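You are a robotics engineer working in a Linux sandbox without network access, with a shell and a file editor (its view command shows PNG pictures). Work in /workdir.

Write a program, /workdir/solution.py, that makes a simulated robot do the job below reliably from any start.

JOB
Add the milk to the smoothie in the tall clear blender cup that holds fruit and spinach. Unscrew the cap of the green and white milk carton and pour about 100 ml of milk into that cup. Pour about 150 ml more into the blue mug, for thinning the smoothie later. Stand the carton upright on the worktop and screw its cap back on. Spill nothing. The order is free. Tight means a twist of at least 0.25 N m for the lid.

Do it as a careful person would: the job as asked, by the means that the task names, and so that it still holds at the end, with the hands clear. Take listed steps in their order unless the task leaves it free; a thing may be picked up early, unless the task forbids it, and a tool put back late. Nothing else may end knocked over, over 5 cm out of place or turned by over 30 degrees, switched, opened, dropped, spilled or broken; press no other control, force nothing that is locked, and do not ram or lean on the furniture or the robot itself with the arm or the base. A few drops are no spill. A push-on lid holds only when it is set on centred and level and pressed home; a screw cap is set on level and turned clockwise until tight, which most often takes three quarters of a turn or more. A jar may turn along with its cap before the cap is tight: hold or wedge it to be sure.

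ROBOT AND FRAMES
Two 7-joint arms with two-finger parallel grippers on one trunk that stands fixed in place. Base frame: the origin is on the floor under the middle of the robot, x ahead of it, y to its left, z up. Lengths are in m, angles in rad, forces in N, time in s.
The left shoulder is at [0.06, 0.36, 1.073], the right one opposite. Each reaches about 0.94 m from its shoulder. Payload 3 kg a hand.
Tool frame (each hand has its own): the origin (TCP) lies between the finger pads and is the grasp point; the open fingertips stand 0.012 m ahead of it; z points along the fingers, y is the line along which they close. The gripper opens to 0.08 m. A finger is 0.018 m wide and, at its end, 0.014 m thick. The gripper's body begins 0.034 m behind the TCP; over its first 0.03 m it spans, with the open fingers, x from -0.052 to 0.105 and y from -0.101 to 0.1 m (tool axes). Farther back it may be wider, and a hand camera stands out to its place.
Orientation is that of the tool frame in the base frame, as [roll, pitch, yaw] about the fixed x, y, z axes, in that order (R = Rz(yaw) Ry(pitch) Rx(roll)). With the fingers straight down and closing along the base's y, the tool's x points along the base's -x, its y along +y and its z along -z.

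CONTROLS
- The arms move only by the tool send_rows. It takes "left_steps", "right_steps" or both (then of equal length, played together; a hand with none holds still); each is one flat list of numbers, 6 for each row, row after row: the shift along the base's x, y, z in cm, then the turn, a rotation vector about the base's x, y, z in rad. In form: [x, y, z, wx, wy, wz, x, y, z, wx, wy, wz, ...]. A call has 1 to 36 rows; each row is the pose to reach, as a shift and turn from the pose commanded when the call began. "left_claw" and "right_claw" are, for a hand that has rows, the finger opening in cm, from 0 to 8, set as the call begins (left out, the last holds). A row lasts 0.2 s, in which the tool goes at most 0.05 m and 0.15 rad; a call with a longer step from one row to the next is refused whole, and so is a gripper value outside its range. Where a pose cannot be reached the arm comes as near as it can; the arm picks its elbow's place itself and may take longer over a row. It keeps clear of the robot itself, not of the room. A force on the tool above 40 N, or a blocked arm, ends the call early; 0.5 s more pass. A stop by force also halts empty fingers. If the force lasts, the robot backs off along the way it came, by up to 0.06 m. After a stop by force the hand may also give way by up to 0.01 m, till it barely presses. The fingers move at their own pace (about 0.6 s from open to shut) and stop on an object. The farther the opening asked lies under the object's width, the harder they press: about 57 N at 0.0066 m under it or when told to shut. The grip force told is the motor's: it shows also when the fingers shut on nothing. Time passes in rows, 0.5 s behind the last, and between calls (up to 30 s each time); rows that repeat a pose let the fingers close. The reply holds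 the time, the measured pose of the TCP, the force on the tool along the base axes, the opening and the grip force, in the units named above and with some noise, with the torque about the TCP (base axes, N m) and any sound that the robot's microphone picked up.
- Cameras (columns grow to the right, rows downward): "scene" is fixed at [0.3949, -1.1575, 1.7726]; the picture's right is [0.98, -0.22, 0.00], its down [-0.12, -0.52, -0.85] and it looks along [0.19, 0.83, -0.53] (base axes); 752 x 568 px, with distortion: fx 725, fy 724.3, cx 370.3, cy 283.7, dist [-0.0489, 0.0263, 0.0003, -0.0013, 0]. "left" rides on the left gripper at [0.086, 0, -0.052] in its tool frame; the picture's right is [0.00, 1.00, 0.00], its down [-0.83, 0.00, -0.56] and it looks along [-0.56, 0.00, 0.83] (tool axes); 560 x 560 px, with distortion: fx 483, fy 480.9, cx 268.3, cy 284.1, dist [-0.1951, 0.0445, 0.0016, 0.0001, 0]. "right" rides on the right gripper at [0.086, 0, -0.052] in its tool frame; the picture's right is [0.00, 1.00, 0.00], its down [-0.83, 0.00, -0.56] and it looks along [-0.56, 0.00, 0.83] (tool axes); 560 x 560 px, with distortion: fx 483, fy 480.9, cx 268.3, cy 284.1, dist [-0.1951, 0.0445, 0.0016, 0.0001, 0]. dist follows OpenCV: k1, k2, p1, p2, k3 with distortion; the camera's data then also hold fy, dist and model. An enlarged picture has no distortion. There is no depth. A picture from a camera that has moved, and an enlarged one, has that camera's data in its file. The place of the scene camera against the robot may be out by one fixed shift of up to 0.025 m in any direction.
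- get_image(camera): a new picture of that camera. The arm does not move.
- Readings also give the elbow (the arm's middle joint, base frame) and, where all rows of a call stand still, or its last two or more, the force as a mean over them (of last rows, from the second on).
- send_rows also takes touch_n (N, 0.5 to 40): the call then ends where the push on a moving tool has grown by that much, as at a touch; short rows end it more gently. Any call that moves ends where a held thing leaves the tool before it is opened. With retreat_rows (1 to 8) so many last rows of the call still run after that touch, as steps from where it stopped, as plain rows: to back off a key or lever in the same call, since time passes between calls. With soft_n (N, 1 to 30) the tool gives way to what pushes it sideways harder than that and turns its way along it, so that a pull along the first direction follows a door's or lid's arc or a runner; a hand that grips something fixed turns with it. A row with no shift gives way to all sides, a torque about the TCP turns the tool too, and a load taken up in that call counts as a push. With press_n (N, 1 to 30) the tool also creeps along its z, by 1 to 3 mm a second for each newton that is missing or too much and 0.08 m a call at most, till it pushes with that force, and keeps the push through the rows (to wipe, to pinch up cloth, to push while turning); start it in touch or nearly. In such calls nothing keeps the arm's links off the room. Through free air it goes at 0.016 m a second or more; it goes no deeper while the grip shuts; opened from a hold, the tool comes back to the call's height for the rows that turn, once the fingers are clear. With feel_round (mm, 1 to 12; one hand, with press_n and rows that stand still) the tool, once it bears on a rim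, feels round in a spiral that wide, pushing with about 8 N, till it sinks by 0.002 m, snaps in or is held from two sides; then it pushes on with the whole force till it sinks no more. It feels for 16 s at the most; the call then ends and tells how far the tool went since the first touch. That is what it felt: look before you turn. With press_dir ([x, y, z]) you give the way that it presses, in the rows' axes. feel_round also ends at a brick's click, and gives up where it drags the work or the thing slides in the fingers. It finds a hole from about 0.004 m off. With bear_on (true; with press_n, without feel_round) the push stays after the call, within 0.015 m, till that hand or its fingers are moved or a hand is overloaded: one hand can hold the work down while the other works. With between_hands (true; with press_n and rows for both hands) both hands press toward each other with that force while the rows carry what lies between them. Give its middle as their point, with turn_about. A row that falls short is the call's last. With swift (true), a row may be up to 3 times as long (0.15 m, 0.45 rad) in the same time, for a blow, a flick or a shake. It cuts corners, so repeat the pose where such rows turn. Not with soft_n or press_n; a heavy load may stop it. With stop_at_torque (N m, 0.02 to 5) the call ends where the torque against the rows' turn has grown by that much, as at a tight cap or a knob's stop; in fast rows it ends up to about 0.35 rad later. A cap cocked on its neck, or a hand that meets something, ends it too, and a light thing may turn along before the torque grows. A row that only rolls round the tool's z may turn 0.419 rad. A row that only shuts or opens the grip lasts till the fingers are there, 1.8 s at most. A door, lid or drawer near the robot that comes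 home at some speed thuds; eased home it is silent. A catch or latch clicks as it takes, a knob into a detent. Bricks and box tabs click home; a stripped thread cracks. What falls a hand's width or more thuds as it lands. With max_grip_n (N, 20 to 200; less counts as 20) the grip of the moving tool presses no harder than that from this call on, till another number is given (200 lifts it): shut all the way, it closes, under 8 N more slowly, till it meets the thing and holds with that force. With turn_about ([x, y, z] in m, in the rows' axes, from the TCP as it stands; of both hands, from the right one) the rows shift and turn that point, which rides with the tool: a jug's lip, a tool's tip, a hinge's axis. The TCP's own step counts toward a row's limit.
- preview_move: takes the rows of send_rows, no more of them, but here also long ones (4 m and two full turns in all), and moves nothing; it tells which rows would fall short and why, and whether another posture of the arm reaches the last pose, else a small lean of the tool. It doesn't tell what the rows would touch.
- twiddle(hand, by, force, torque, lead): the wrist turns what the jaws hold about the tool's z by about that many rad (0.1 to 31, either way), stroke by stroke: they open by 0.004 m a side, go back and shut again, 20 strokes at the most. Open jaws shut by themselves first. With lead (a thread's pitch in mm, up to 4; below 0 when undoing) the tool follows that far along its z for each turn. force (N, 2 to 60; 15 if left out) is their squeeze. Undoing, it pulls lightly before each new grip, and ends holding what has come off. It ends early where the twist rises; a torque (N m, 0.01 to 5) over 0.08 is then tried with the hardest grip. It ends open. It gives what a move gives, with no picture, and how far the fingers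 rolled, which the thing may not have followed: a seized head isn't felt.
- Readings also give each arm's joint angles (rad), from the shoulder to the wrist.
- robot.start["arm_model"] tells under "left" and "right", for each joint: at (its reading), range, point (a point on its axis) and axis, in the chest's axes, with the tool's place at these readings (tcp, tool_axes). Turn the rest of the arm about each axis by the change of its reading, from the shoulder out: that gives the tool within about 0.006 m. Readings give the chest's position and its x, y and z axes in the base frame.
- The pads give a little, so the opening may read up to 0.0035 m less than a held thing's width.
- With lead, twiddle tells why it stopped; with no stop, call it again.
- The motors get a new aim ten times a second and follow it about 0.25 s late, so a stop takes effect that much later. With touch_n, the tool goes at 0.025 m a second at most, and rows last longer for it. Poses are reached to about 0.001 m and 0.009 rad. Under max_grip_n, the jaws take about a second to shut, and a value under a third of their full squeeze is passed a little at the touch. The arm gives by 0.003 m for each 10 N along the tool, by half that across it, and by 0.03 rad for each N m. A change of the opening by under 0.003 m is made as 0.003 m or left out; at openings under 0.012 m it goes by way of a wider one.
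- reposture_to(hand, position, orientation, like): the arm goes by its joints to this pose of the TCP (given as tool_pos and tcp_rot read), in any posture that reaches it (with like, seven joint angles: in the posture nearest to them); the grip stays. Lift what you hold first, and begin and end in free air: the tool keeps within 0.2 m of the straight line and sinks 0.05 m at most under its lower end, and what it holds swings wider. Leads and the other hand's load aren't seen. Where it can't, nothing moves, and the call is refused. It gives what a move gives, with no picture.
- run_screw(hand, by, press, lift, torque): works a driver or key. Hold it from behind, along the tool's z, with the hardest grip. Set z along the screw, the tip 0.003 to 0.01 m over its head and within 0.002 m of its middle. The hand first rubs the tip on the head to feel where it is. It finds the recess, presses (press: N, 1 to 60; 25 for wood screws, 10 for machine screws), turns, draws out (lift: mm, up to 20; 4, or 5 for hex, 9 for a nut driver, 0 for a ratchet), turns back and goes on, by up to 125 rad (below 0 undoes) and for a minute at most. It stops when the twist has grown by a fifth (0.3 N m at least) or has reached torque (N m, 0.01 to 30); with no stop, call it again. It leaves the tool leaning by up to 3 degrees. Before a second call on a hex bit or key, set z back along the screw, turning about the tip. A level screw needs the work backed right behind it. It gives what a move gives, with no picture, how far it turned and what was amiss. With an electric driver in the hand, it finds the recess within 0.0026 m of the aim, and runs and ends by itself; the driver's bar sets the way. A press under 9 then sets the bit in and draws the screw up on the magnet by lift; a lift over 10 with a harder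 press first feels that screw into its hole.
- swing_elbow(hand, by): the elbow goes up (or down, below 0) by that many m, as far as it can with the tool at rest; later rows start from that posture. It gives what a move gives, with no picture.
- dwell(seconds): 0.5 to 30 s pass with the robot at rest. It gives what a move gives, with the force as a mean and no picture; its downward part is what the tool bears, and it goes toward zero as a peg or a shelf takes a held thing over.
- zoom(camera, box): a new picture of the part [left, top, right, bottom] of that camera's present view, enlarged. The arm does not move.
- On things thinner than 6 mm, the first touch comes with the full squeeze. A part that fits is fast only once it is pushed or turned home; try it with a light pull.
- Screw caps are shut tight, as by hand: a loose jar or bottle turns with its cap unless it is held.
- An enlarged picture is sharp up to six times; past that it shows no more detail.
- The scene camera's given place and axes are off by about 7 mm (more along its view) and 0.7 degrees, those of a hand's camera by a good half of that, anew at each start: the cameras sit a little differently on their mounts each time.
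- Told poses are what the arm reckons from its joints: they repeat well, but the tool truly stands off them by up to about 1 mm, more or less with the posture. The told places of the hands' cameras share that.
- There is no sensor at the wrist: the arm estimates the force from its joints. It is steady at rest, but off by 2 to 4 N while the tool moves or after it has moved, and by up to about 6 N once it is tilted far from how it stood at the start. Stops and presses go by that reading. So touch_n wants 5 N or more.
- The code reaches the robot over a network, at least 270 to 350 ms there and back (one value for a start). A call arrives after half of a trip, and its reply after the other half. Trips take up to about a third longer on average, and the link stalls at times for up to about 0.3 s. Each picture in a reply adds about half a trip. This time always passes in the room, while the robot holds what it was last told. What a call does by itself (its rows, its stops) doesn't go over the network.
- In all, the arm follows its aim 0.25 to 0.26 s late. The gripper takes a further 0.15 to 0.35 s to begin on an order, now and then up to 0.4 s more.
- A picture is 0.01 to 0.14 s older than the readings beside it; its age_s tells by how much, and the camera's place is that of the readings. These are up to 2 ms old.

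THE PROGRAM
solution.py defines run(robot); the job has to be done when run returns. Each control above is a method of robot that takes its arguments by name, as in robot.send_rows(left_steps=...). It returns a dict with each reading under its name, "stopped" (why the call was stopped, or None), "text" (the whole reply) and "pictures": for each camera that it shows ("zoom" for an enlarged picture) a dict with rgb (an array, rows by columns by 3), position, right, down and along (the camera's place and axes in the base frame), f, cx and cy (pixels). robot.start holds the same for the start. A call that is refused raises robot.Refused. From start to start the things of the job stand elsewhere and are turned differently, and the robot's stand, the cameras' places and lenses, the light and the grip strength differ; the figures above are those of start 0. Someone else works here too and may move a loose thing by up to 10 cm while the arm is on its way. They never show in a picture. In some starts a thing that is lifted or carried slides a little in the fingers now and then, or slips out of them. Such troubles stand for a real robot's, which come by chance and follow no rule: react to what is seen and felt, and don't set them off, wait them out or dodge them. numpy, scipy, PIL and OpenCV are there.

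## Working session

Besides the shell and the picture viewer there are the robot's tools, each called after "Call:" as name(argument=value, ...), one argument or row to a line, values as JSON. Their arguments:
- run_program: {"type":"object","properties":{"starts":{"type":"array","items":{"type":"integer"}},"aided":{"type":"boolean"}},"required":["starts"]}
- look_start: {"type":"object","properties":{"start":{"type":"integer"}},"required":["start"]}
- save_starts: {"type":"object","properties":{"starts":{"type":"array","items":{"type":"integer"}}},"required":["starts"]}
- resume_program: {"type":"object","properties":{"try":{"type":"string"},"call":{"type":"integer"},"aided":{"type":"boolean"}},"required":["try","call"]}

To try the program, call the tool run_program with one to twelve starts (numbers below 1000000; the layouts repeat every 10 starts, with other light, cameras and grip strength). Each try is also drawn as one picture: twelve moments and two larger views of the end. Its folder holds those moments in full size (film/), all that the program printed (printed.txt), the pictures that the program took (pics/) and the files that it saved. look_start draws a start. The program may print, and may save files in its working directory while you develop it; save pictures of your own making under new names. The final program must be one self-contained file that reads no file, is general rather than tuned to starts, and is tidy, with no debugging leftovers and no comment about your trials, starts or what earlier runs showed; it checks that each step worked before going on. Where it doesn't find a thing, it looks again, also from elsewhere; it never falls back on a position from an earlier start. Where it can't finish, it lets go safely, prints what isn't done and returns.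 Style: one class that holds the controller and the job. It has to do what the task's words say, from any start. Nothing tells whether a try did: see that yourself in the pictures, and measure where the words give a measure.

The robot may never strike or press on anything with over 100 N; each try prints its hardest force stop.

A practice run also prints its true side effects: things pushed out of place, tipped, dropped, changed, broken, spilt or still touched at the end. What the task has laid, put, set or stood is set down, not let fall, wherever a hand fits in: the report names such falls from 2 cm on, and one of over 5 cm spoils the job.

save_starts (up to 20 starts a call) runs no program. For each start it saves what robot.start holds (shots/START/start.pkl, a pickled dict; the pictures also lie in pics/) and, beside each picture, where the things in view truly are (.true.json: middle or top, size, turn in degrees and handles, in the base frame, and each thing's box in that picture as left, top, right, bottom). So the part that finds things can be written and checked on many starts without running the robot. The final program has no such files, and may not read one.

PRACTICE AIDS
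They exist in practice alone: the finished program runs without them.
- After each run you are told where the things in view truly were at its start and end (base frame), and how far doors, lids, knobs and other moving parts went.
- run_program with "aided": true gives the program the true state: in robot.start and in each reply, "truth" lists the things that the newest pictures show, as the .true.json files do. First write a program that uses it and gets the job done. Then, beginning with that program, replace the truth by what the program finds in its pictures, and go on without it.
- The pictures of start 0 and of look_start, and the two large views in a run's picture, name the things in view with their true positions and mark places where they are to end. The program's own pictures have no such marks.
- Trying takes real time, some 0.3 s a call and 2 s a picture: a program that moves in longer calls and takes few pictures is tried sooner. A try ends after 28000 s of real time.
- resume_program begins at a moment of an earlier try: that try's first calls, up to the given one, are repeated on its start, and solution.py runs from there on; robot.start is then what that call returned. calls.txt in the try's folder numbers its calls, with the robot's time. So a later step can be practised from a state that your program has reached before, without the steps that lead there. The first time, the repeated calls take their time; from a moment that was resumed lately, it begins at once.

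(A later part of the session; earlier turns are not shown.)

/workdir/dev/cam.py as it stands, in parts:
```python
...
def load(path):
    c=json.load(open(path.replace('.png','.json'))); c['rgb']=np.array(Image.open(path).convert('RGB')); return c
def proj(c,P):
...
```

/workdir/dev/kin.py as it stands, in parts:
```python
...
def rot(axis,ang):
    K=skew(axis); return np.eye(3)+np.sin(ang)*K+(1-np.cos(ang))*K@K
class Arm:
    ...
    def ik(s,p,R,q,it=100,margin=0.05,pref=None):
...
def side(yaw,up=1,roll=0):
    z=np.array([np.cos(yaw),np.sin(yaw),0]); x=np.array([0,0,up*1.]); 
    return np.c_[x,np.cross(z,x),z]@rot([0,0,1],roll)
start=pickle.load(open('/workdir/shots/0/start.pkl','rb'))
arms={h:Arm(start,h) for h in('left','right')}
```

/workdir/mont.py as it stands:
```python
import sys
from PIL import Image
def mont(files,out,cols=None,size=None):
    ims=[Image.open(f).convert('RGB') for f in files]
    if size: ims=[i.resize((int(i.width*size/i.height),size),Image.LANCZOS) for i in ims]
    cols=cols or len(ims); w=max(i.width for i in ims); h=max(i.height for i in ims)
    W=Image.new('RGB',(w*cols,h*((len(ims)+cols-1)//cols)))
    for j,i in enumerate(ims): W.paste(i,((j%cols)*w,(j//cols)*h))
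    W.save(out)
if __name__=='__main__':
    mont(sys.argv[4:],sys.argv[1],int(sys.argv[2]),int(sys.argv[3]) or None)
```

View /workdir/pics/a.png

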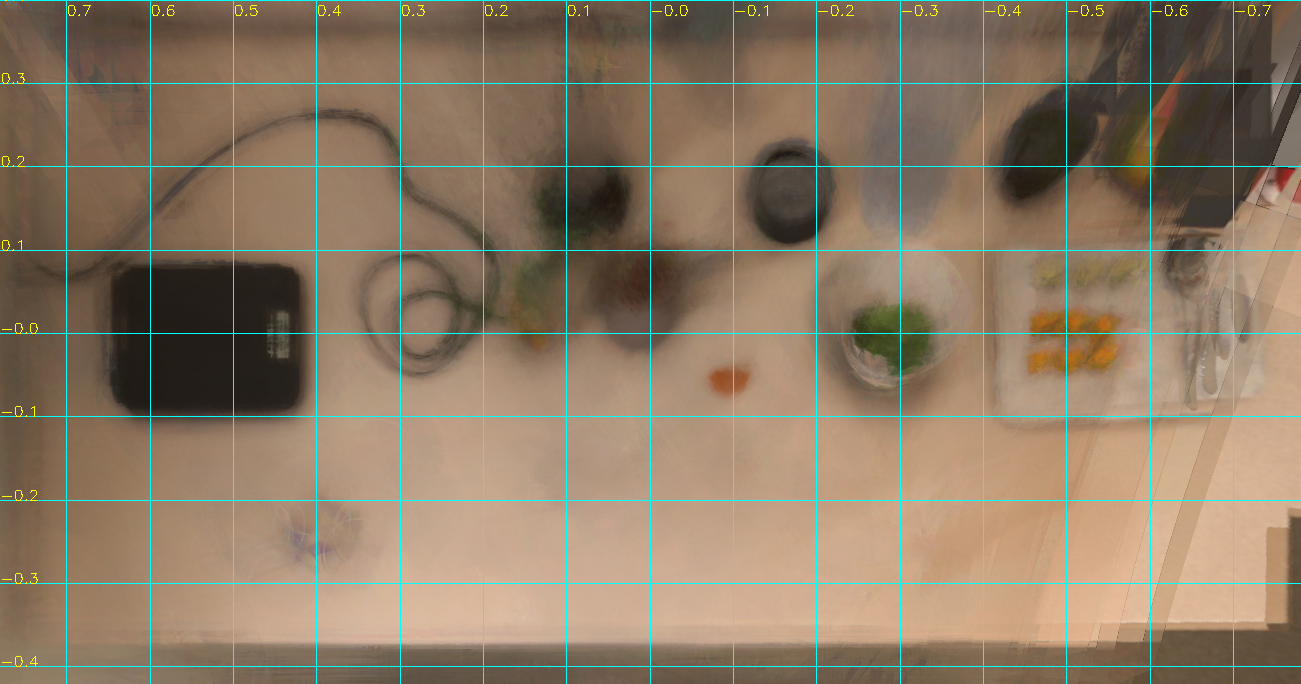

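```bash
cd /workdir/dev; cat > base.py <<'EOF'
import numpy as np, json
from scipy.spatial.transform import Rotation as Rot
from kin import Arm, rot, side
from cam import proj, ray, onz
np.set_printoptions(precision=4,suppress=True,linewidth=200)
import pickle
MODEL=pickle.load(open('/workdir/shots/0/start.pkl','rb'))
def down(yaw):
    return rot([0,0,1],yaw)@np.diag([-1.,1,-1])
CAMP=np.array([0.086,0,-0.052]); CAMR=np.array([[0,1,0],[-0.8275,0,-0.5614],[-0.5614,0,0.8275]]).T
def lookat(eye,target,downdir):
    a=np.array(target,float)-eye; a/=np.linalg.norm(a); d=np.array(downdir,float); d-=a*(d@a); d/=np.linalg.norm(d)
    R=np.c_[np.cross(d,a),d,a]@np.linalg.inv(CAMR); R=Rot.from_matrix(R).as_matrix()
    return np.array(eye)-R@CAMP,R
class B:
    def __init__(s,robot):
        s.r=robot; s.last=dict(robot.start); s.arms={h:Arm(MODEL,h) for h in('left','right')}
    def call(s,name,**k):
        r=getattr(s.r,name)(**k); s.last.update(r)
        if r.get('stopped'): print('STOP',name,r['stopped'])
        extra={a:b for a,b in r.items() if not a.startswith(('left_','right_','chest','right joints','left joints')) and a not in('text','t','stopped','truth','pictures')}
        if extra: print('EXTRA',name,s.last['t'],extra)
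        return r
    def pose(s,h): return np.array(s.last[h+'_tool_pos']),Rot.from_euler('xyz',s.last[h+'_tcp_rot']).as_matrix()
    def q(s,h): return np.array(s.last[h+'_joint angles'])
    def st(s,h,tag=''):
        l=s.last; print(tag,'t',l['t'],h,l[h+'_tool_pos'],l[h+'_tcp_rot'],'F',l[h+'_force'],'T',l[h+'_wrist_torque'],'w',l[h+'_width'],l[h+'_grip_force'],'q',l[h+'_joint angles'])
    def truth(s,name):
        for t in s.last.get('truth',[]):
            if t['name']==name: return t
    def path(s,h,poses,**k):
        for i in range(0,len(poses),36):
            p0,R0=s.pose(h) if i==0 else poses[i-1]
            rows=[np.r_[(p-p0)*100,Rot.from_matrix(R@R0.T).as_rotvec()] for p,R in poses[i:i+36]]
            r=s.call('send_rows',**{h+'_steps':[float(x) for x in np.ravel(rows)]},**k)
            if r['stopped']: break
        return r
    def move(s,h,p=None,R=None,v=0.03,w=0.1,**k):
        p0,R0=s.pose(h); p=p0 if p is None else np.array(p,float); R=R0 if R is None else R
        rv=Rot.from_matrix(R@R0.T).as_rotvec(); n=int(np.ceil(1.5*max(np.linalg.norm(p-p0)/v,np.linalg.norm(rv)/w,0.1)))
        u=np.arange(1,n+1)/n; u=u*u*(3-2*u)
        return s.path(h,[(p0+(p-p0)*a,Rot.from_rotvec(rv*a).as_matrix()@R0) for a in u],**k)
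    def grip(s,h,cm,**k): return s.call('send_rows',**{h+'_steps':[0]*6,h+'_claw':cm},**k)
    def repos(s,h,p,R,like=None):
        k={} if like is None else dict(like=[float(x) for x in like])
        return s.call('reposture_to',hand=h,position=[float(x) for x in p],orientation=[float(x) for x in Rot.from_matrix(R).as_euler('xyz')],**k)
    def img(s,c): return s.call('get_image',camera=c)['pictures'][c]
    def zoom(s,cam,P,half):
        uv=proj(cam[1],P); return s.call('zoom',camera=cam[0],box=[int(uv[0]-half),int(uv[1]-half),int(uv[0]+half),int(uv[1]+half)])['pictures']['zoom']
EOF
cd ..; cat > solution.py <<'EOF'
import sys; sys.path.insert(0,'/workdir/dev')
from base import *
def run(robot):
    b=B(robot); c=b.truth('milk carton'); C=np.array(c['centre']); yaw=np.radians(c['yaw'])
    R=side(yaw,-1); g=np.r_[C[:2],1.025]-R[:,2]*0.005
    pre=g-R[:,2]*0.09
    q,ok=b.arms['right'].ik(pre+[0,0,.12],R,[0,0.5,-0.2,1.9,1.5,1.5,-2.4]); print(q,ok)
    b.move('right',b.pose('right')[0]+[0,-.15,0])
    r=b.repos('right',pre+[0,0,.12],R,q); print(r['text']); 
    b.move('right',pre,R); b.st('right'); b.img('right'); b.img('scene')
    b.move('right',g,R,v=0.015); b.st('right'); b.img('right')
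    b.grip('right',0); b.st('right','gripped'); print(b.truth('milk carton'))
    b.move('right',g+[0,0,.03],R,v=0.01); b.st('right','lift'); 
    W=np.array([0.62,-0.05,1.025]); R=side(np.radians(90),-1)
    b.move('right',W-R[:,2]*0.005+[0,0,.03],R,v=0.02); b.st('right','carried')
    b.move('right',W-R[:,2]*0.005+[0,0,.0],R,v=0.01); b.st('right','down')
    b.img('scene'); print(b.last['truth'])
    L=np.array(b.truth('lid')['centre'])
    b.move('left',L+[0,0,.10],down(0)); b.st('left'); b.img('left')
    b.move('left',L+[0,0,.03],down(0),left_claw=4.5); b.st('left'); b.img('left')
    b.move('left',L+[0,0,.0075],down(0),v=0.005); b.st('left'); b.img('left'); 
    r=b.call('twiddle',hand='left',by=-9,force=40,torque=1.5,lead=-3); print(r['text'])
    b.img('left'); print(b.last['truth'])
    sc=b.img('scene'); b.zoom(('scene',sc),L,50)
EOF
```

```text
(no output)
```

Call:
run_program(
  starts=[9],
  aided=true,
)

```text
start 9: the program ran to its end; ended at 66 s after 22 calls; force stops 0; side effects: milk carton is still touched; milk carton/cap is still touched; picture: runs/003_start9/film.png
truly, at the start (base frame, m): milk carton middle [0.635, -0.213, 1.016], turned 84.0 degrees; tall blender cup middle [0.856, 0.048, 0.969], turned -75.0 degrees; mug middle [0.627, 0.307, 0.947], turned 65.0 degrees; worktop top [0.86, -0.09, 0.9], turned -90.0 degrees; lid middle [0.635, -0.213, 1.131], turned 84.0 degrees
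truly, at the end (base frame, m): milk carton middle [0.62, -0.05, 1.017], turned 90.0 degrees; tall blender cup middle [0.856, 0.048, 0.969], turned -75.0 degrees; mug middle [0.627, 0.307, 0.947], turned 65.0 degrees; worktop top [0.86, -0.09, 0.9], turned -90.0 degrees; lid middle [0.621, -0.05, 1.14], turned 137.0 degrees; spinach leaf middle [0.844, 0.054, 1.0], turned -81.0 degrees; honey bottle middle [0.868, -0.093, 0.966], turned 138.0 degrees; spinach leaf middle [0.859, 0.045, 1.008], turned 46.0 degrees; spinach leaf middle [0.855, 0.066, 0.995], turned 1.0 degrees; spinach leaf middle [0.856, 0.073, 1.0], turned 31.0 degrees; spinach leaf middle [0.854, 0.078, 0.999], turned 19.0 degrees; spinach leaf middle [0.879, 0.046, 1.005], turned 87.0 degrees; measuring cup middle [0.896, -0.114, 0.922], turned -72.0 degrees; spinach leaf middle [0.884, 0.056, 0.995], turned 117.0 degrees; honey cap middle [0.898, -0.051, 0.93], turned 138.0 degrees; honey lid middle [0.924, -0.027, 0.949], turned to 123.2 degrees (shut 0.0, open 165.0)
truly, parts that move: mixing rotor turns from 0 (shut) to 360 (open) degrees: -0 at the start, -0 to -0 on the way, -0 at the end; honey lid turns from 0 (shut) to 165 (open) degrees: 123.2 at the start, 123.2 to 123.2 on the way, 123.2 at the end; speed dial turns from 0 (shut) to 110 (open) degrees: 0 at the start, 0 to 0 on the way, 0 at the end; pulse key slides from 0 (shut) to 4 (open) mm: -0 at the start, -0 to -0 on the way, -0 at the end
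 thread and is still held
EXTRA get_image 64.7 {'taken': ''}
[{'name': 'milk carton', 'centre': [0.62, -0.05, 1.017], 'size': [0.069, 0.069, 0.233], 'yaw': 90.0, 'tilt': 0, 'foot_top_z': [0.9, 1.133]}, {'name': 'tall blender cup', 'centre': [0.856, 0.048, 0.969], 'size': [0.095, 0.095, 0.138], 'yaw': -75.0, 'tilt': 0, 'foot_top_z': [0.9, 1.038]}, {'name': 'mug', 'centre': [0.627, 0.307, 0.947], 'size': [0.116, 0.078, 0.095], 'yaw': 65.0, 'tilt': 0, 'foot_top_z': [0.9, 0.995], 'handles': [[0.65, 0.356, 0.955]]}, {'name': 'worktop', 'top': [0.86, -0.09, 0.9], 'size': [1.48, 0.71], 'yaw': -90.0}, {'name': 'lid', 'centre': [0.621, -0.05, 1.141], 'size': [0.027, 0.027, 0.011], 'yaw': 137.0, 'tilt': 0, 'foot_top_z': [1.135, 1.146]}, {'name': 'spinach leaf', 'centre': [0.844, 0.054, 1.0], 'size': [0.05, 0.029, 0.008], 'yaw': -81.0, 'tilt': 25, 'foot_top_z': [0.988, 1.011]}, {'name': 'honey bottle', 'centre': [0.868, -0.093, 0.966], 'size': [0.051, 0.051, 0.119], 'yaw': 138.0, 'tilt': 126, 'foot_top_z': [0.906, 1.025]}, {'name': 'spinach leaf', 'centre': [0.859, 0.045, 1.008], 'size': [0.035, 0.027, 0.011], 'yaw': 46.0, 'tilt': 21, 'foot_top_z': [0.996, 1.02]}, {'name': 'spinach leaf', 'centre': [0.855, 0.066, 0.995], 'size': [0.049, 0.028, 0.01], 'yaw': 1.0, 'tilt': 15, 'foot_top_z': [0.986, 1.004]}, {'name': 'spinach leaf', 'centre': [0.856, 0.073, 1.0], 'size': [0.04, 0.022, 0.005], 'yaw': 31.0, 'tilt': 50, 'foot_top_z': [0.983, 1.016]}, {'name': 'spinach leaf', 'centre': [0.854, 0.078, 0.999], 'size': [0.036, 0.013, 0.008], 'yaw': 19.0, 'tilt': 51, 'foot_top_z': [0.987, 1.01]}, {'name': 'spinach leaf', 'centre': [0.879, 0.046, 1.005], 'size': [0.041, 0.028, 0.018], 'yaw': 87.0, 'tilt': 44, 'foot_top_z': [0.984, 1.025]}, {'name': 'measuring cup', 'centre': [0.896, -0.114, 0.922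], 'size': [0.17, 0.084, 0.045], 'yaw': -72.0, 'tilt': 0, 'foot_top_z': [0.9, 0.945]}, {'name': 'spinach leaf', 'centre': [0.884, 0.056, 0.995], 'size': [0.05, 0.019, 0.011], 'yaw': 117.0, 'tilt': 25, 'foot_top_z': [0.986, 1.004]}, {'name': 'honey cap', 'centre': [0.898, -0.051, 0.93], 'size': [0.039, 0.042, 0.019], 'yaw': 138.0, 'tilt': 126, 'foot_top_z': [0.904, 0.956]}, {'name': 'honey lid', 'centre': [0.924, -0.027, 0.949], 'handles': [[0.937, -0.012, 0.946]], 'moves': 'turns', 'axis': [0.73, -0.66, -0.18], 'pivot': [0.908, -0.044, 0.946], 'now': 123.2, 'shut_open': [0.0, 165.0]}]
EXTRA get_image 64.7 {'taken': ''}
EXTRA zoom 64.7 {'5.66 times; it has an f, cx and cy of its own': ''}
```

```bash
cd /workdir; grep -v "^\[{" runs/003_start9/printed.txt | cut -c1-300; cat runs/003_start9/calls.txt | tr '\n' ';'; ls runs/003_start9/pics/*.png; python3 mont.py pics/a.png 4 380 $(ls runs/003_start9/pics/*.png | grep -v 000_)
```

```text
[-0.0859  0.1971 -0.2281  2.032   1.4797  1.76   -2.2374] True
t: 6.4
left_tool_pos: [0.5333, 0.2054, 1.2932]
left_tcp_rot: [3.141, 0.0, 3.14]
left_force: [0.8, -0.5, 1.7]
left_wrist_torque: [0.04, 0.21, -0.07]
left_width: 0.08
left_grip_force: 0.2
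left_joint angles: [0.216, -0.162, 0.087, 1.681, 0.014, 1.621, 0.302]
left_elbow: [0.088, 0.346, 1.398]
right_tool_pos: [0.6248, -0.3073, 1.1448]
right_tcp_rot: [-0.386, 1.571, 1.08]
right_force: [0.2, 1.4, 1.4]
right_wrist_torque: [0.06, 0.0, -0.05]
right_width: 0.08
right_grip_force: 0.1
right_joint angles: [-0.101, 0.197, -0.211, 2.032, 1.478, 1.756, -2.238]
right_elbow: [0.198, -0.3909, 1.367]
chest position: [-0.0001, -0.0002, 1.0731]
chest axes: [[1.0, 0.0, 0.0], [0.0, 1.0, 0.0], [0.0, 0.0, 1.0]]
 t 8.4 right [0.6256, -0.308, 1.0251] [-1.543, 1.571, -0.077] F [1.2, 1.3, 1.9] T [0.03, 0.17, -0.06] w 0.08 0.0 q [-0.12, 0.405, -0.192, 2.039, 1.471, 1.752, -2.452]
EXTRA get_image 8.4 {'taken': ''}
EXTRA get_image 8.4 {'taken': ''}
 t 12.2 right [0.634, -0.218, 1.0249] [2.267, 1.571, -2.55] F [0.4, 0.9, -0.2] T [0.2, 0.01, -0.15] w 0.08 0.2 q [-0.021, 0.375, -0.103, 2.079, 1.585, 1.607, -2.45]
EXTRA get_image 12.2 {'taken': ''}
gripped t 14.7 right [0.634, -0.2181, 1.0251] [-1.206, 1.571, 0.261] F [0.2, 0.5, 0.4] T [0.22, -0.06, -0.11] w 0.0664 53.8 q [-0.021, 0.375, -0.103, 2.077, 1.583, 1.609, -2.45]
{'name': 'milk carton', 'centre': [0.635, -0.213, 1.016], 'size': [0.069, 0.069, 0.233], 'yaw': 84.0, 'tilt': 0, 'foot_top_z': [0.9, 1.133]}
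lift t 16.5 right [0.635, -0.2182, 1.0548] [2.264, 1.571, -2.553] F [-0.5, 0.1, -7.1] T [0.27, 0.14, -0.19] w 0.0664 54.2 q [-0.023, 0.319, -0.103, 2.08, 1.58, 1.604, -2.396]
carried t 19.9 right [0.6197, -0.0547, 1.055] [-2.67, 1.569, -1.1] F [-1.2, 0.1, -8.6] T [0.33, 0.15, -0.31] w 0.0664 53.6 q [0.147, 0.347, 0.054, 2.035, 1.7, 1.419, -2.396]
down t 21.8 right [0.6206, -0.0546, 1.0254] [0.511, 1.567, 2.08] F [-0.2, -1.4, -6.2] T [0.16, 0.1, -0.24] w 0.0664 53.5 q [0.178, 0.407, 0.017, 2.026, 1.717, 1.442, -2.443]
EXTRA get_image 21.8 {'taken': ''}
 t 25.9 left [0.6207, -0.0503, 1.2309] [3.141, 0.0, 3.14] F [0.9, 0.5, 0.7] T [-0.09, 0.22, -0.14] w 0.08 0.0 q [0.503, 0.588, 0.243, 0.822, -0.136, 1.744, 0.681]
EXTRA get_image 25.9 {'taken': ''}
 t 28.0 left [0.6209, -0.0492, 1.1613] [3.141, 0.0, 3.14] F [-0.5, -0.6, -0.2] T [0.05, 0.08, -0.08] w 0.045 0.1 q [0.459, 0.482, 0.244, 1.178, -0.113, 1.494, 0.684]
EXTRA get_image 28.0 {'taken': ''}
 t 30.8 left [0.6216, -0.0498, 1.1383] [3.141, 0.0, 3.14] F [1.9, -1.2, 2.3] T [0.06, 0.27, 0.01] w 0.045 0.0 q [0.454, 0.475, 0.244, 1.248, -0.112, 1.433, 0.686]
EXTRA get_image 30.8 {'taken': ''}
STOP twiddle it has come off its thread and is still held
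EXTRA twiddle 64.7 {'fingers rolled': -7.33, 'strokes': 3}
t: 64.7
left_tool_pos: [0.6204, -0.0514, 1.1473]
left_tcp_rot: [3.14, 0.007, -2.096]
left_force: [0.8, 0.4, 0.0]
left_wrist_torque: [-0.11, 0.19, -0.12]
left_width: 0.026
left_grip_force: 31.4
left_joint angles: [0.59, 0.471, 0.063, 1.218, -0.035, 1.457, 1.696]
left_elbow: [0.2371, 0.2349, 1.317]
right_tool_pos: [0.6201, -0.0545, 1.0254]
right_tcp_rot: [-2.522, 1.571, -0.951]
right_force: [-0.4, 1.7, -5.4]
right_wrist_torque: [0.1, -0.03, -0.15]
right_width: 0.0664
right_grip_force: 54.3
right_joint angles: [0.176, 0.407, 0.017, 2.028, 1.716, 1.442, -2.443]
right_elbow: [0.2571, -0.3231, 1.3312]
chest position: [0.0, -0.0001, 1.0731]
chest axes: [[1.0, 0.0, -0.0001], [0.0, 1.0, 0.0], [0.0001, 0.0, 1.0]]
fingers rolled: -7.33
strokes: 3
stopped: it has come off its thread and is still held
EXTRA get_image 64.7 {'taken': ''}
EXTRA get_image 64.7 {'taken': ''}
EXTRA zoom 64.7 {'5.66 times; it has an f, cx and cy of its own': ''}
1 2.3 s send_rows;2 6.4 s reposture_to;3 8.4 s send_rows;4 8.8 s get_image;5 9.2 s get_image;6 12.2 s send_rows;7 12.6 s get_image;8 14.7 s send_rows;9 16.5 s send_rows;10 19.9 s send_rows;11 21.8 s send_rows;12 22.1 s get_image;13 25.9 s send_rows;14 26.2 s get_image;15 28.0 s send_rows;16 28.4 s get_image;17 30.8 s send_rows;18 31.1 s get_image;19 64.7 s twiddle;20 65.0 s get_image;21 65.5 s get_image;22 66.1 s zoom;runs/003_start9/pics/000_left.png
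runs/003_start9/pics/000_right.png
runs/003_start9/pics/000_scene.png
runs/003_start9/pics/005_right.png
runs/003_start9/pics/006_scene.png
runs/003_start9/pics/008_right.png
runs/003_start9/pics/015_scene.png
runs/003_start9/pics/017_left.png
runs/003_start9/pics/020_left.png
runs/003_start9/pics/022_left.png
runs/003_start9/pics/025_left.png
runs/003_start9/pics/026_scene.png
runs/003_start9/pics/027_zoom.png
```

View /workdir/pics/a.png

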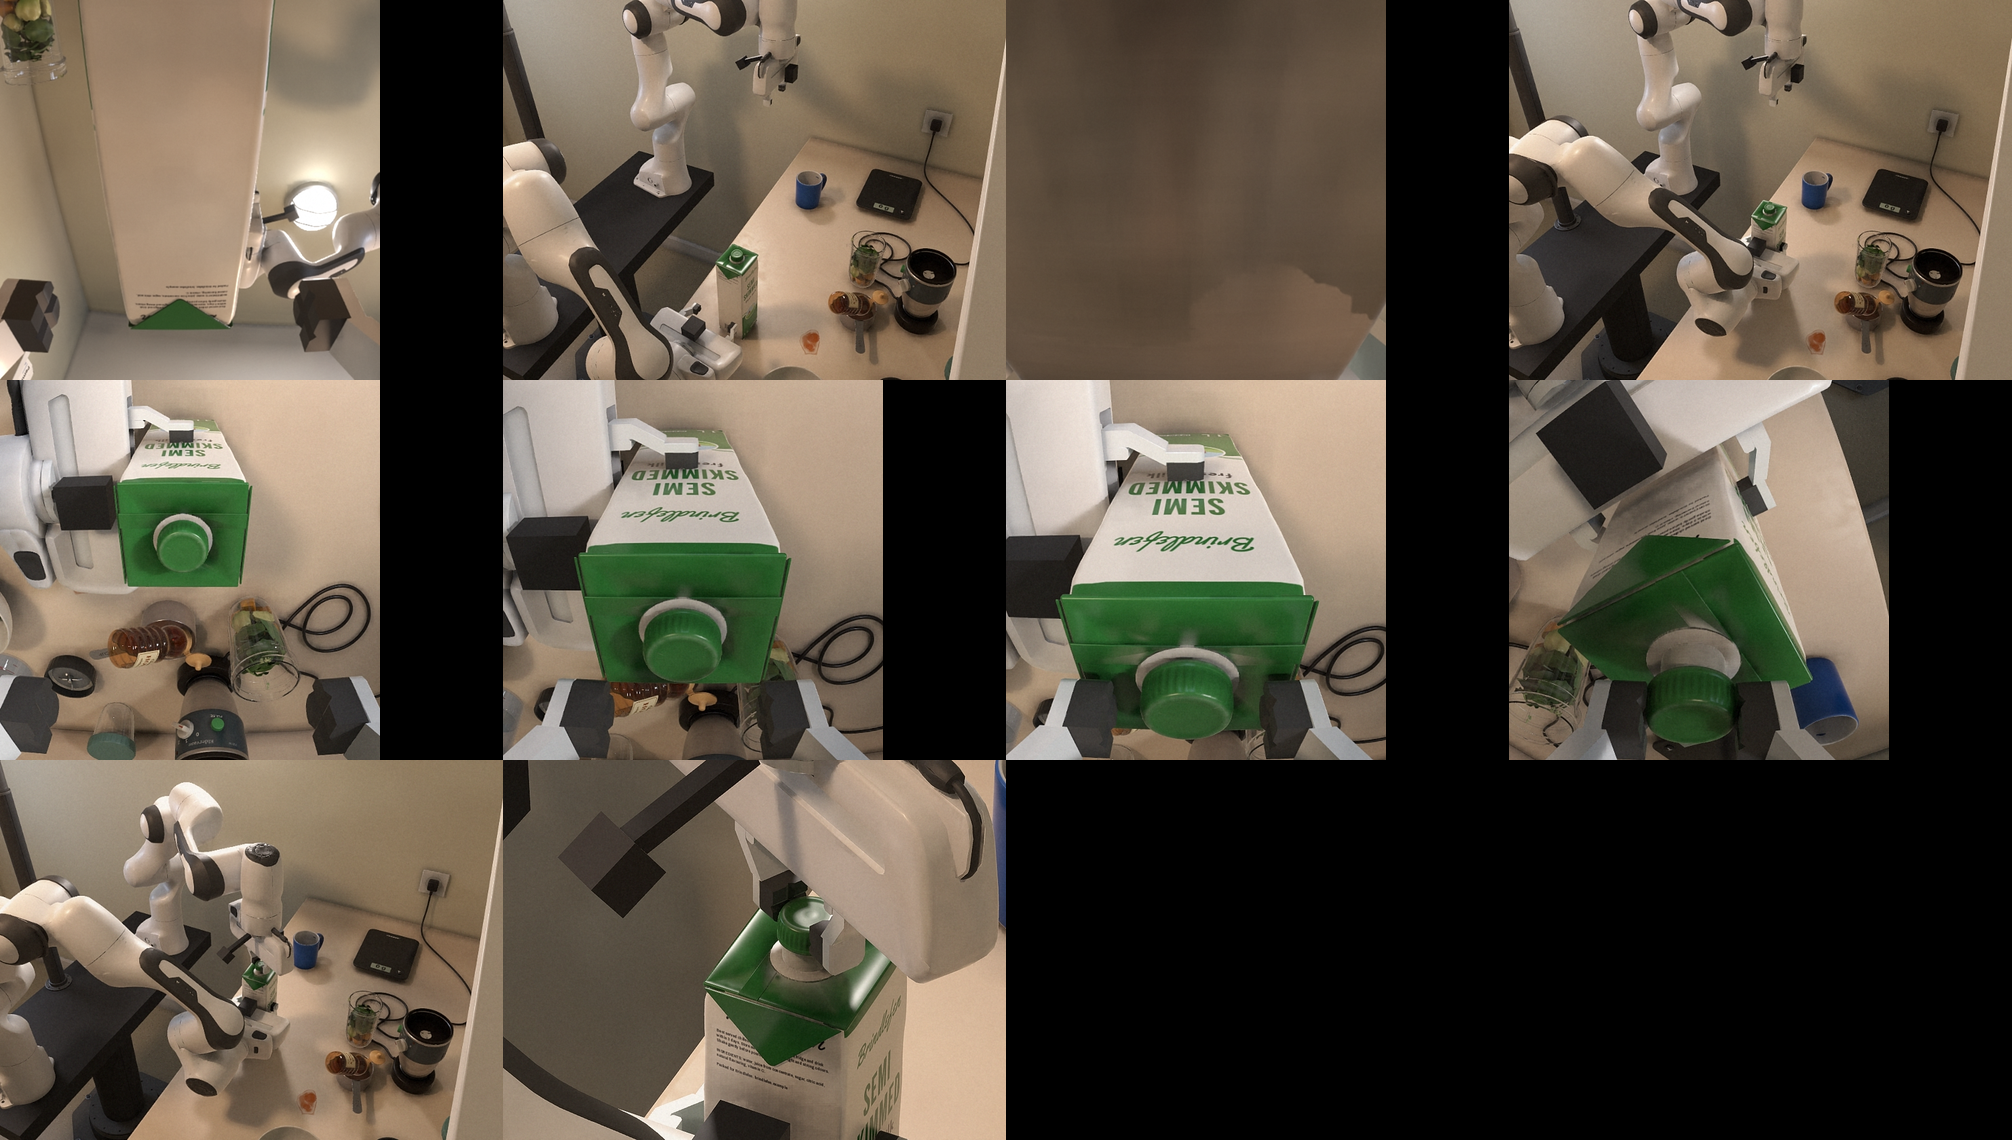

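```bash
cd /workdir; sed -i "s/if not a.startswith(('left_'/if b!='' and not a.startswith(('left_'/; s/^import numpy as np, json/import numpy as np, json, warnings\nwarnings.filterwarnings('ignore')/" dev/base.py; cat >> dev/base.py <<'EOF'
LIP=np.array([-0.108,0.0105,0.005])
def pourpose(yaw,th,lip):
    R=side(yaw,-1,th); l=LIP.copy()
    if (R@[0,1,0])[2]>0: l[1]*=-1
    return np.array(lip)-R@l,R
EOF
cat > solution.py <<'EOF'
import sys; sys.path.insert(0,'/workdir/dev')
from base import *
def run(robot):
    b=B(robot); M=np.array([0.627,0.307,0.995])
    p,R=b.pose('left'); b.move('left',p+[0,0,.1])
    p,R=lookat(M+[0.03,0.13,0.19],M+[0,0,-0.02],[0,-1,0]); print(p,R)
    b.move('left',p+[0,0,.05],R); b.move('left',p,R); b.st('left'); b.img('left')
    p,R=b.pose('right'); b.move('right',p+[0,0,.06],v=0.015)
    y=np.radians(90)
    def pp(deg):
        th=np.radians(deg); z=max(0.995+0.04, 0.915+0.027+0.219*np.cos(th), 0.92+0.108*np.cos(th)+0.1*np.sin(th)+0.03*np.cos(th)-0.01)
        return pourpose(y,th,[M[0]-0.015-max(0,50-deg)*0.002,M[1],z+max(0,50-deg)*0.0006])
    b.move('right',*pp(0.1),v=0.02); b.st('right')
    b.path('right',[pp(a) for a in np.linspace(2,55,25)]); b.st('right'); b.img('left'); b.img('scene')
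    for a in np.arange(58,86,3):
        b.path('right',[pp(x) for x in np.linspace(a-2,a,3)]); b.st('right',a); b.img('left')
        r=b.call('dwell',seconds=3); print('   ',r['right_mean force'],r['right_wrist_torque'],[ (t['name'],t['tilt']) for t in r['truth'] if 'milk' in t['name']]); b.img('left')
        if a in(76,): b.img('scene')
    print(r['text']); print([t for t in r['truth'] if 'spin' not in t['name'] and 'honey' not in t['name']])
    b.path('right',[pp(x) for x in np.linspace(a-2,30,15)]); b.st('right'); b.img('left')
EOF
```

```text
(no output)
```

Call:
resume_program(
  try="003_start9",
  call=19,
  aided=true,
)

```text
start 9: the program ran to its end; ended at 161 s after 53 calls; force stops 0; side effects: milk carton is still touched; milk carton/cap is still touched; picture: runs/004_start9/film.png
truly, at the start (base frame, m): milk carton middle [0.635, -0.213, 1.016], turned 84.0 degrees; tall blender cup middle [0.856, 0.048, 0.969], turned -75.0 degrees; mug middle [0.627, 0.307, 0.947], turned 65.0 degrees; worktop top [0.86, -0.09, 0.9], turned -90.0 degrees; lid middle [0.635, -0.213, 1.131], turned 84.0 degrees
truly, at the end (base frame, m): milk carton middle [0.505, 0.308, 1.047], turned 90.0 degrees; tall blender cup middle [0.856, 0.048, 0.969], turned -75.0 degrees; mug middle [0.63, 0.311, 0.947], turned 65.0 degrees; worktop top [0.86, -0.09, 0.9], turned -90.0 degrees; lid middle [0.648, 0.353, 1.123], turned -13.0 degrees; kitchen scale middle [0.845, 0.435, 0.909], turned 0.0 degrees; kitchen scale tare button middle [0.9, 0.349, 0.919], slid to -0.0 (shut 0.0, open 0.002); spinach leaf middle [0.854, 0.078, 0.999], turned 19.0 degrees; spinach leaf middle [0.856, 0.073, 1.0], turned 31.0 degrees; spinach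 leaf middle [0.855, 0.066, 0.995], turned 1.0 degrees; spinach leaf middle [0.844, 0.054, 1.0], turned -81.0 degrees; blender cord middle [0.952, 0.272, 0.91]; spinach leaf middle [0.859, 0.045, 1.008], turned 46.0 degrees; spinach leaf middle [0.884, 0.056, 0.995], turned 117.0 degrees; blender plug middle [0.92, 0.657, 1.062], turned 0.0 degrees
truly, parts that move: honey lid turns from 0 (shut) to 165 (open) degrees: 123.2 at the start, 123.2 to 123.2 on the way, 123.2 at the end; kitchen scale tare button slides from 0 (shut) to 2 (open) mm: -0 at the start, -0 to -0 on the way, -0 at the end
, 0.3022, 1.0366] [1.571, 0.089, -3.138] F [-1.1, -0.4, -8.3] T [0.32, 0.05, -0.65] w 0.0664 54.1 q [0.504, 0.668, 0.456, 1.616, 2.059, 0.782, -1.086]
    [-1.18, -0.16, -7.82] [0.4, 0.12, -0.7] [('milk carton', 85)]
t: 156.4
left_tool_pos: [0.6494, 0.3536, 1.1299]
left_tcp_rot: [-3.0, -0.044, 1.56]
left_force: [0.2, 0.0, 1.1]
left_mean force: [0.19, 0.12, 1.05]
left_wrist_torque: [-0.08, 0.14, -0.07]
left_width: 0.0258
left_grip_force: 53.1
left_joint angles: [-0.04, 0.187, 0.07, 1.649, -0.052, 1.449, -1.536]
left_elbow: [0.2, 0.36, 1.368]
right_tool_pos: [0.5037, 0.3023, 1.0368]
right_tcp_rot: [1.571, 0.089, -3.138]
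right_force: [-1.1, -0.1, -7.6]
right_mean force: [-1.18, -0.16, -7.82]
right_wrist_torque: [0.4, 0.12, -0.7]
right_width: 0.0664
right_grip_force: 53.5
right_joint angles: [0.504, 0.668, 0.456, 1.616, 2.059, 0.782, -1.086]
right_elbow: [0.265, -0.2049, 1.2751]
chest position: [0.0, 0.0, 1.0731]
chest axes: [[1.0, 0.0, -0.0001], [0.0, 1.0, -0.0001], [0.0001, 0.0001, 1.0]]
[{'name': 'milk carton', 'centre': [0.495, 0.307, 1.036], 'size': [0.069, 0.069, 0.233], 'yaw': 90.0, 'tilt': 85, 'foot_top_z': [0.991, 1.081]}, {'name': 'tall blender cup', 'centre': [0.856, 0.048, 0.969], 'size': [0.095, 0.095, 0.138], 'yaw': -75.0, 'tilt': 0, 'foot_top_z': [0.9, 1.038]}, {'name': 'mug', 'centre': [0.63, 0.311, 0.947], 'size': [0.116, 0.078, 0.095], 'yaw': 65.0, 'tilt': 0, 'foot_top_z': [0.9, 0.995], 'handles': [[0.653, 0.359, 0.955]]}, {'name': 'worktop', 'top': [0.86, -0.09, 0.9], 'size': [1.48, 0.71], 'yaw': -90.0}, {'name': 'lid', 'centre': [0.648, 0.353, 1.123], 'size': [0.027, 0.027, 0.011], 'yaw': -13.0, 'tilt': 9, 'foot_top_z': [1.115, 1.131]}, {'name': 'kitchen scale', 'centre': [0.845, 0.435, 0.909], 'size': [0.17, 0.22, 0.018], 'yaw': 0.0, 'tilt': 0, 'foot_top_z': [0.9, 0.918]}, {'name': 'kitchen scale tare button', 'centre': [0.9, 0.349, 0.919], 'handles': [[0.9, 0.349, 0.921]], 'moves': 'slides', 'axis': [0.0, 0.0, -1.0], 'now': -0.0, 'shut_open': [0.0, 0.002]}, {'name': 'blender cord', 'centre': [0.952, 0.272, 0.91], 'corners': [[1.089, 0.408, 0.903], [0.92, 0.647, 1.003], [0.822, 0.162, 0.903], [0.961, 0.02, 0.911]], 'top_z': 1.038}, {'name': 'blender plug', 'centre': [0.92, 0.657, 1.062], 'size': [0.034, 0.052, 0.045], 'yaw': 0.0, 'tilt': 90, 'foot_top_z': [1.036, 1.088]}]
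 t 160.8 right [0.5088, 0.3025, 1.0548] [1.569, 1.039, 3.14] F [-0.3, 1.7, -6.2] T [0.26, -0.15, -0.31] w 0.0664 54.2 q [0.585, 0.625, 0.349, 1.611, 2.08, 0.806, -1.977]
```

```bash
cd /workdir; grep -v "^\[{" runs/004_start9/printed.txt | cut -c1-200 | head -24; ls runs/004_start9/pics/*.png | xargs -n1 basename | tr '\n' ' '; python3 mont.py pics/a.png 6 300 $(ls runs/004_start9/pics/*left.png | grep -v 000_)
```

```text
[0.6491 0.3535 1.1296] [[ 0.0065  0.9899 -0.1413]
 [ 0.9989 -0.      0.0463]
 [ 0.0458 -0.1414 -0.9889]]
 t 77.8 left [0.6495, 0.3535, 1.1298] [-3.0, -0.044, 1.56] F [0.5, -0.2, 1.8] T [-0.16, 0.07, -0.18] w 0.0258 52.9 q [-0.04, 0.187, 0.07, 1.651, -0.052, 1.449, -1.536]
 t 87.2 right [0.5011, 0.3024, 1.083] [-2.552, 1.571, -0.981] F [1.2, 0.5, -6.2] T [0.11, 0.09, -0.06] w 0.0664 53.8 q [0.621, 0.562, 0.314, 1.632, 2.091, 0.798, -2.466]
 t 93.0 right [0.5178, 0.3023, 1.0175] [1.574, 0.612, -3.14] F [0.0, 1.5, -7.1] T [0.25, -0.18, -0.2] w 0.0664 53.9 q [0.536, 0.714, 0.401, 1.576, 2.054, 0.806, -1.604]
58 t 95.3 right [0.5154, 0.3015, 1.02] [1.562, 0.56, 3.135] F [-0.3, 1.5, -7.6] T [0.19, -0.02, -0.39] w 0.0664 53.6 q [0.527, 0.707, 0.412, 1.587, 2.065, 0.813, -1.564]
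    [-0.24, 1.51, -7.65] [0.19, -0.01, -0.39] [('milk carton', 58)]
61 t 101.7 right [0.5125, 0.3014, 1.0213] [1.571, 0.503, 3.14] F [0.1, -0.3, -7.8] T [0.48, -0.13, -0.28] w 0.0664 54.2 q [0.524, 0.7, 0.421, 1.593, 2.063, 0.801, -1.506]
    [-0.09, -0.29, -8.64] [0.48, -0.23, -0.27] [('milk carton', 61)]
64 t 107.9 right [0.5103, 0.302, 1.0229] [1.569, 0.459, -3.136] F [0.2, 0.0, -6.8] T [0.38, -0.02, -0.03] w 0.0664 53.9 q [0.52, 0.696, 0.428, 1.599, 2.056, 0.803, -1.461]
    [0.21, 0.13, -6.83] [0.39, -0.02, -0.02] [('milk carton', 64)]
67 t 114.2 right [0.5078, 0.3023, 1.0239] [1.571, 0.398, 3.141] F [-0.7, 1.6, -6.9] T [0.09, -0.21, -0.14] w 0.0664 53.9 q [0.536, 0.686, 0.41, 1.606, 2.075, 0.805, -1.401]
    [-0.02, 1.63, -6.9] [0.23, -0.17, -0.4] [('milk carton', 67)]
70 t 120.4 right [0.5073, 0.3016, 1.0245] [1.572, 0.353, -3.141] F [-0.3, 0.7, -7.1] T [0.16, -0.12, -0.25] w 0.0664 54.2 q [0.531, 0.682, 0.415, 1.609, 2.073, 0.801, -1.358]
    [-0.36, 0.61, -7.14] [0.17, -0.12, -0.26] [('milk carton', 70)]
73 t 126.6 right [0.506, 0.3022, 1.0238] [1.576, 0.289, -3.142] F [0.0, -0.5, -9.1] T [0.42, -0.1, -0.26] w 0.0664 53.8 q [0.527, 0.684, 0.424, 1.611, 2.072, 0.794, -1.299]
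    [0.02, -0.48, -9.06] [0.43, -0.1, -0.25] [('milk carton', 73)]
76 t 132.9 right [0.5042, 0.3024, 1.0248] [1.566, 0.242, 3.138] F [-0.2, 1.0, -9.0] T [0.38, -0.02, -0.21] w 0.0664 54.4 q [0.52, 0.684, 0.435, 1.616, 2.082, 0.801, -1.264]
    [0.02, 0.79, -8.75] [0.36, 0.14, -0.11] [('milk carton', 76)]
79 t 139.6 right [0.504, 0.3028, 1.0249] [1.569, 0.192, -3.136] F [0.1, -0.1, -7.7] T [0.39, -0.08, -0.2] w 0.0664 53.9 q [0.517, 0.686, 0.438, 1.613, 2.068, 0.799, -1.204]
    [0.14, -0.13, -7.69] [0.39, -0.07, -0.2] [('milk carton', 79)]
82 t 145.9 right [0.5036, 0.3014, 1.03] [1.572, 0.138, 3.136] F [-0.4, 0.0, -8.8] T [0.4, -0.2, -0.27] w 0.0664 53.8 q [0.51, 0.674, 0.449, 1.621, 2.075, 0.784, -1.152]
    [-0.58, -0.02, -8.6] [0.38, -0.18, -0.28] [('milk carton', 82)]
032_left.png 039_left.png 040_scene.png 042_left.png 045_left.png 047_left.png 050_left.png 052_left.png 055_left.png 057_left.png 060_left.png 062_left.png 065_left.png 067_left.png 069_left.png 072_left.png 074_left.png 075_scene.png 077_left.png 079_left.png 082_left.png 084_left.png 086_left.png 089_left.png 091_left.png 
```

View /workdir/pics/a.png

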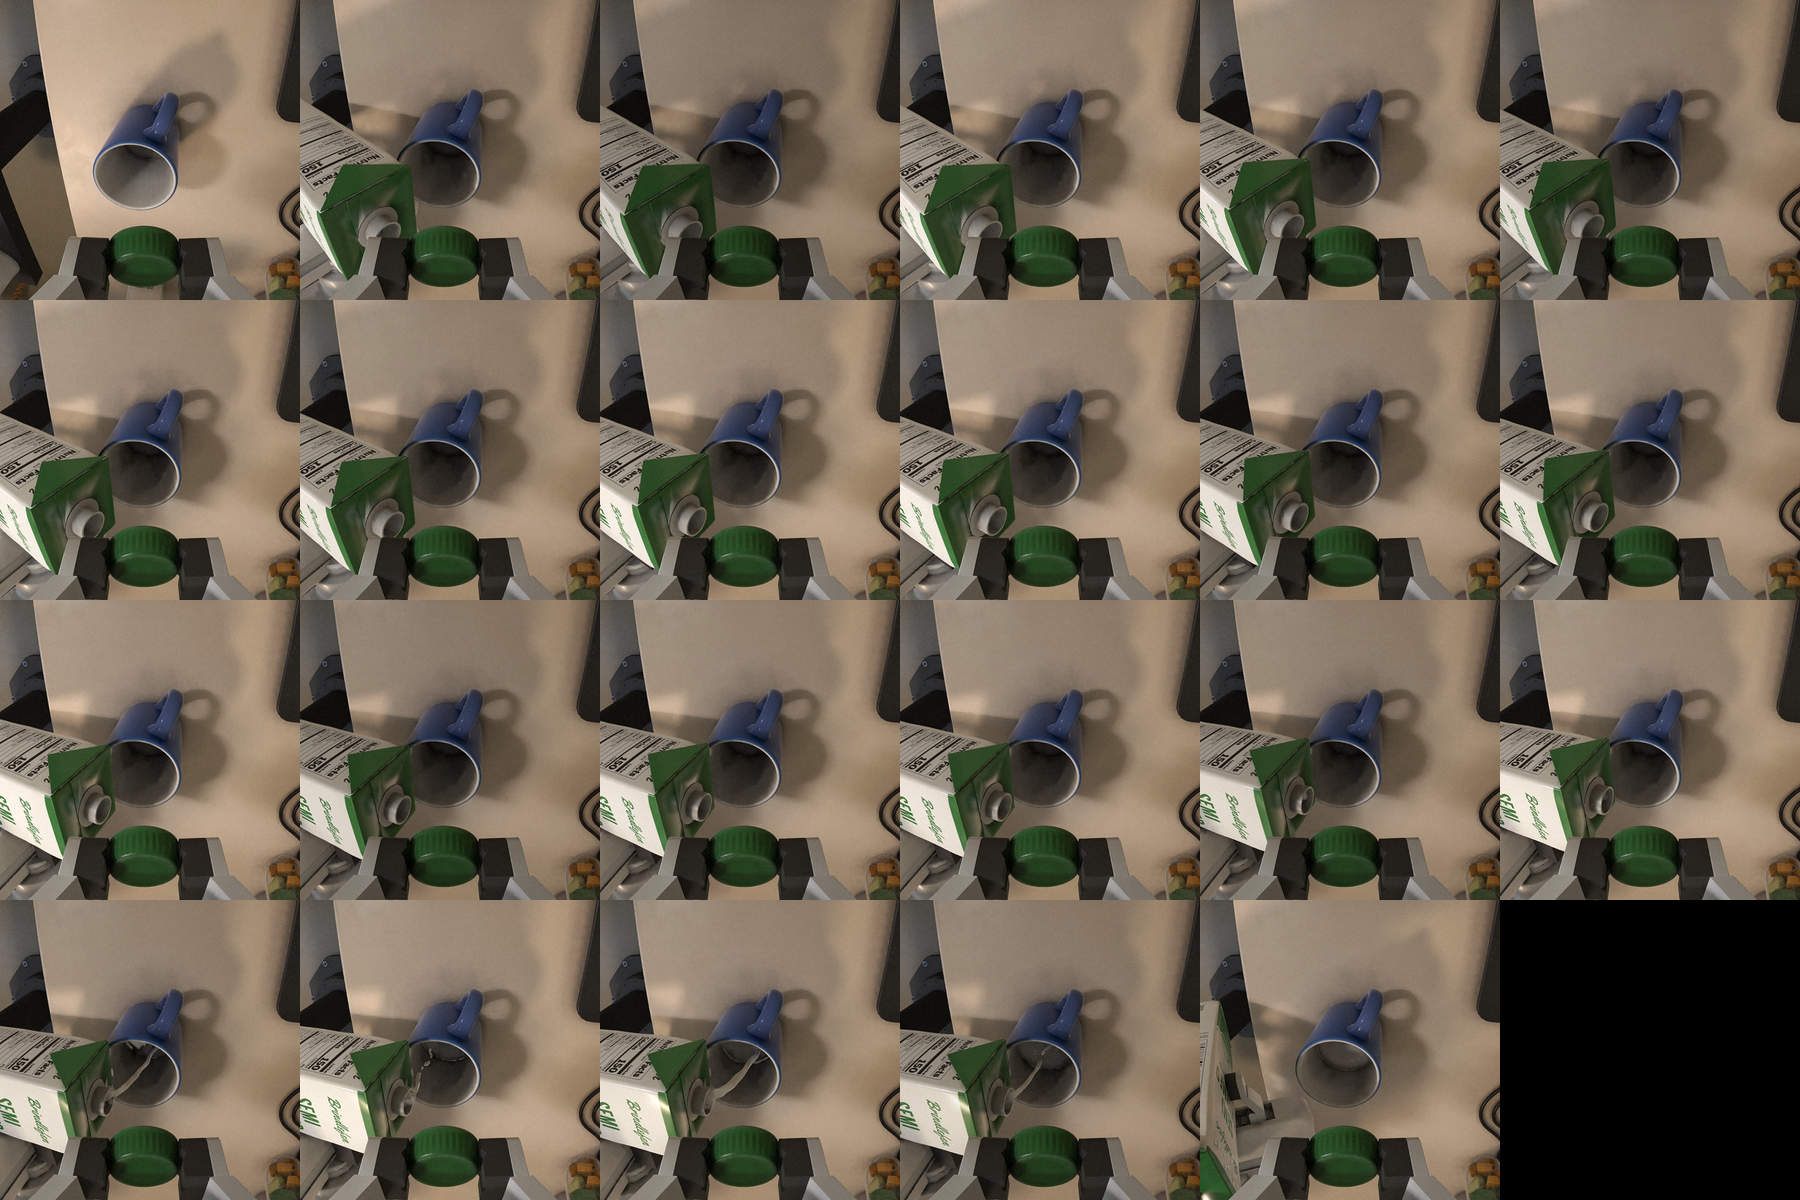

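```bash
cd /workdir; python3 -c "
from PIL import Image
import numpy as np
W=Image.new('RGB',(1500,1000))
for j,n in enumerate(['079','082','084','086','089','091']):
    a=np.array(Image.open(f'runs/004_start9/pics/{n}_left.png').convert('RGB').crop((120,200,370,450)).resize((500,500),Image.BICUBIC))
    W.paste(Image.fromarray((255*(a/255.*1.5).clip(0,1)**0.8).astype('u1')),((j%3)*500,(j//3)*500))
W.save('pics/a.png')"; ls -l --time-style=full-iso runs/004_start9/pics/0{32,91}_left.png runs/004_start9/film.png runs/004_start9/solution.py
```

```text
-rw-r--r-- 1 agent agent 1184790 1970-01-01 00:00:00.000000000 +0000 runs/004_start9/film.png
-rw-r--r-- 1 agent agent  455942 1970-01-01 00:00:00.000000000 +0000 runs/004_start9/pics/032_left.png
-rw-r--r-- 1 agent agent  460357 1970-01-01 00:00:00.000000000 +0000 runs/004_start9/pics/091_left.png
-rw-r--r-- 1 agent agent    1353 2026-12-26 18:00:15.806336003 +0000 runs/004_start9/solution.py
```

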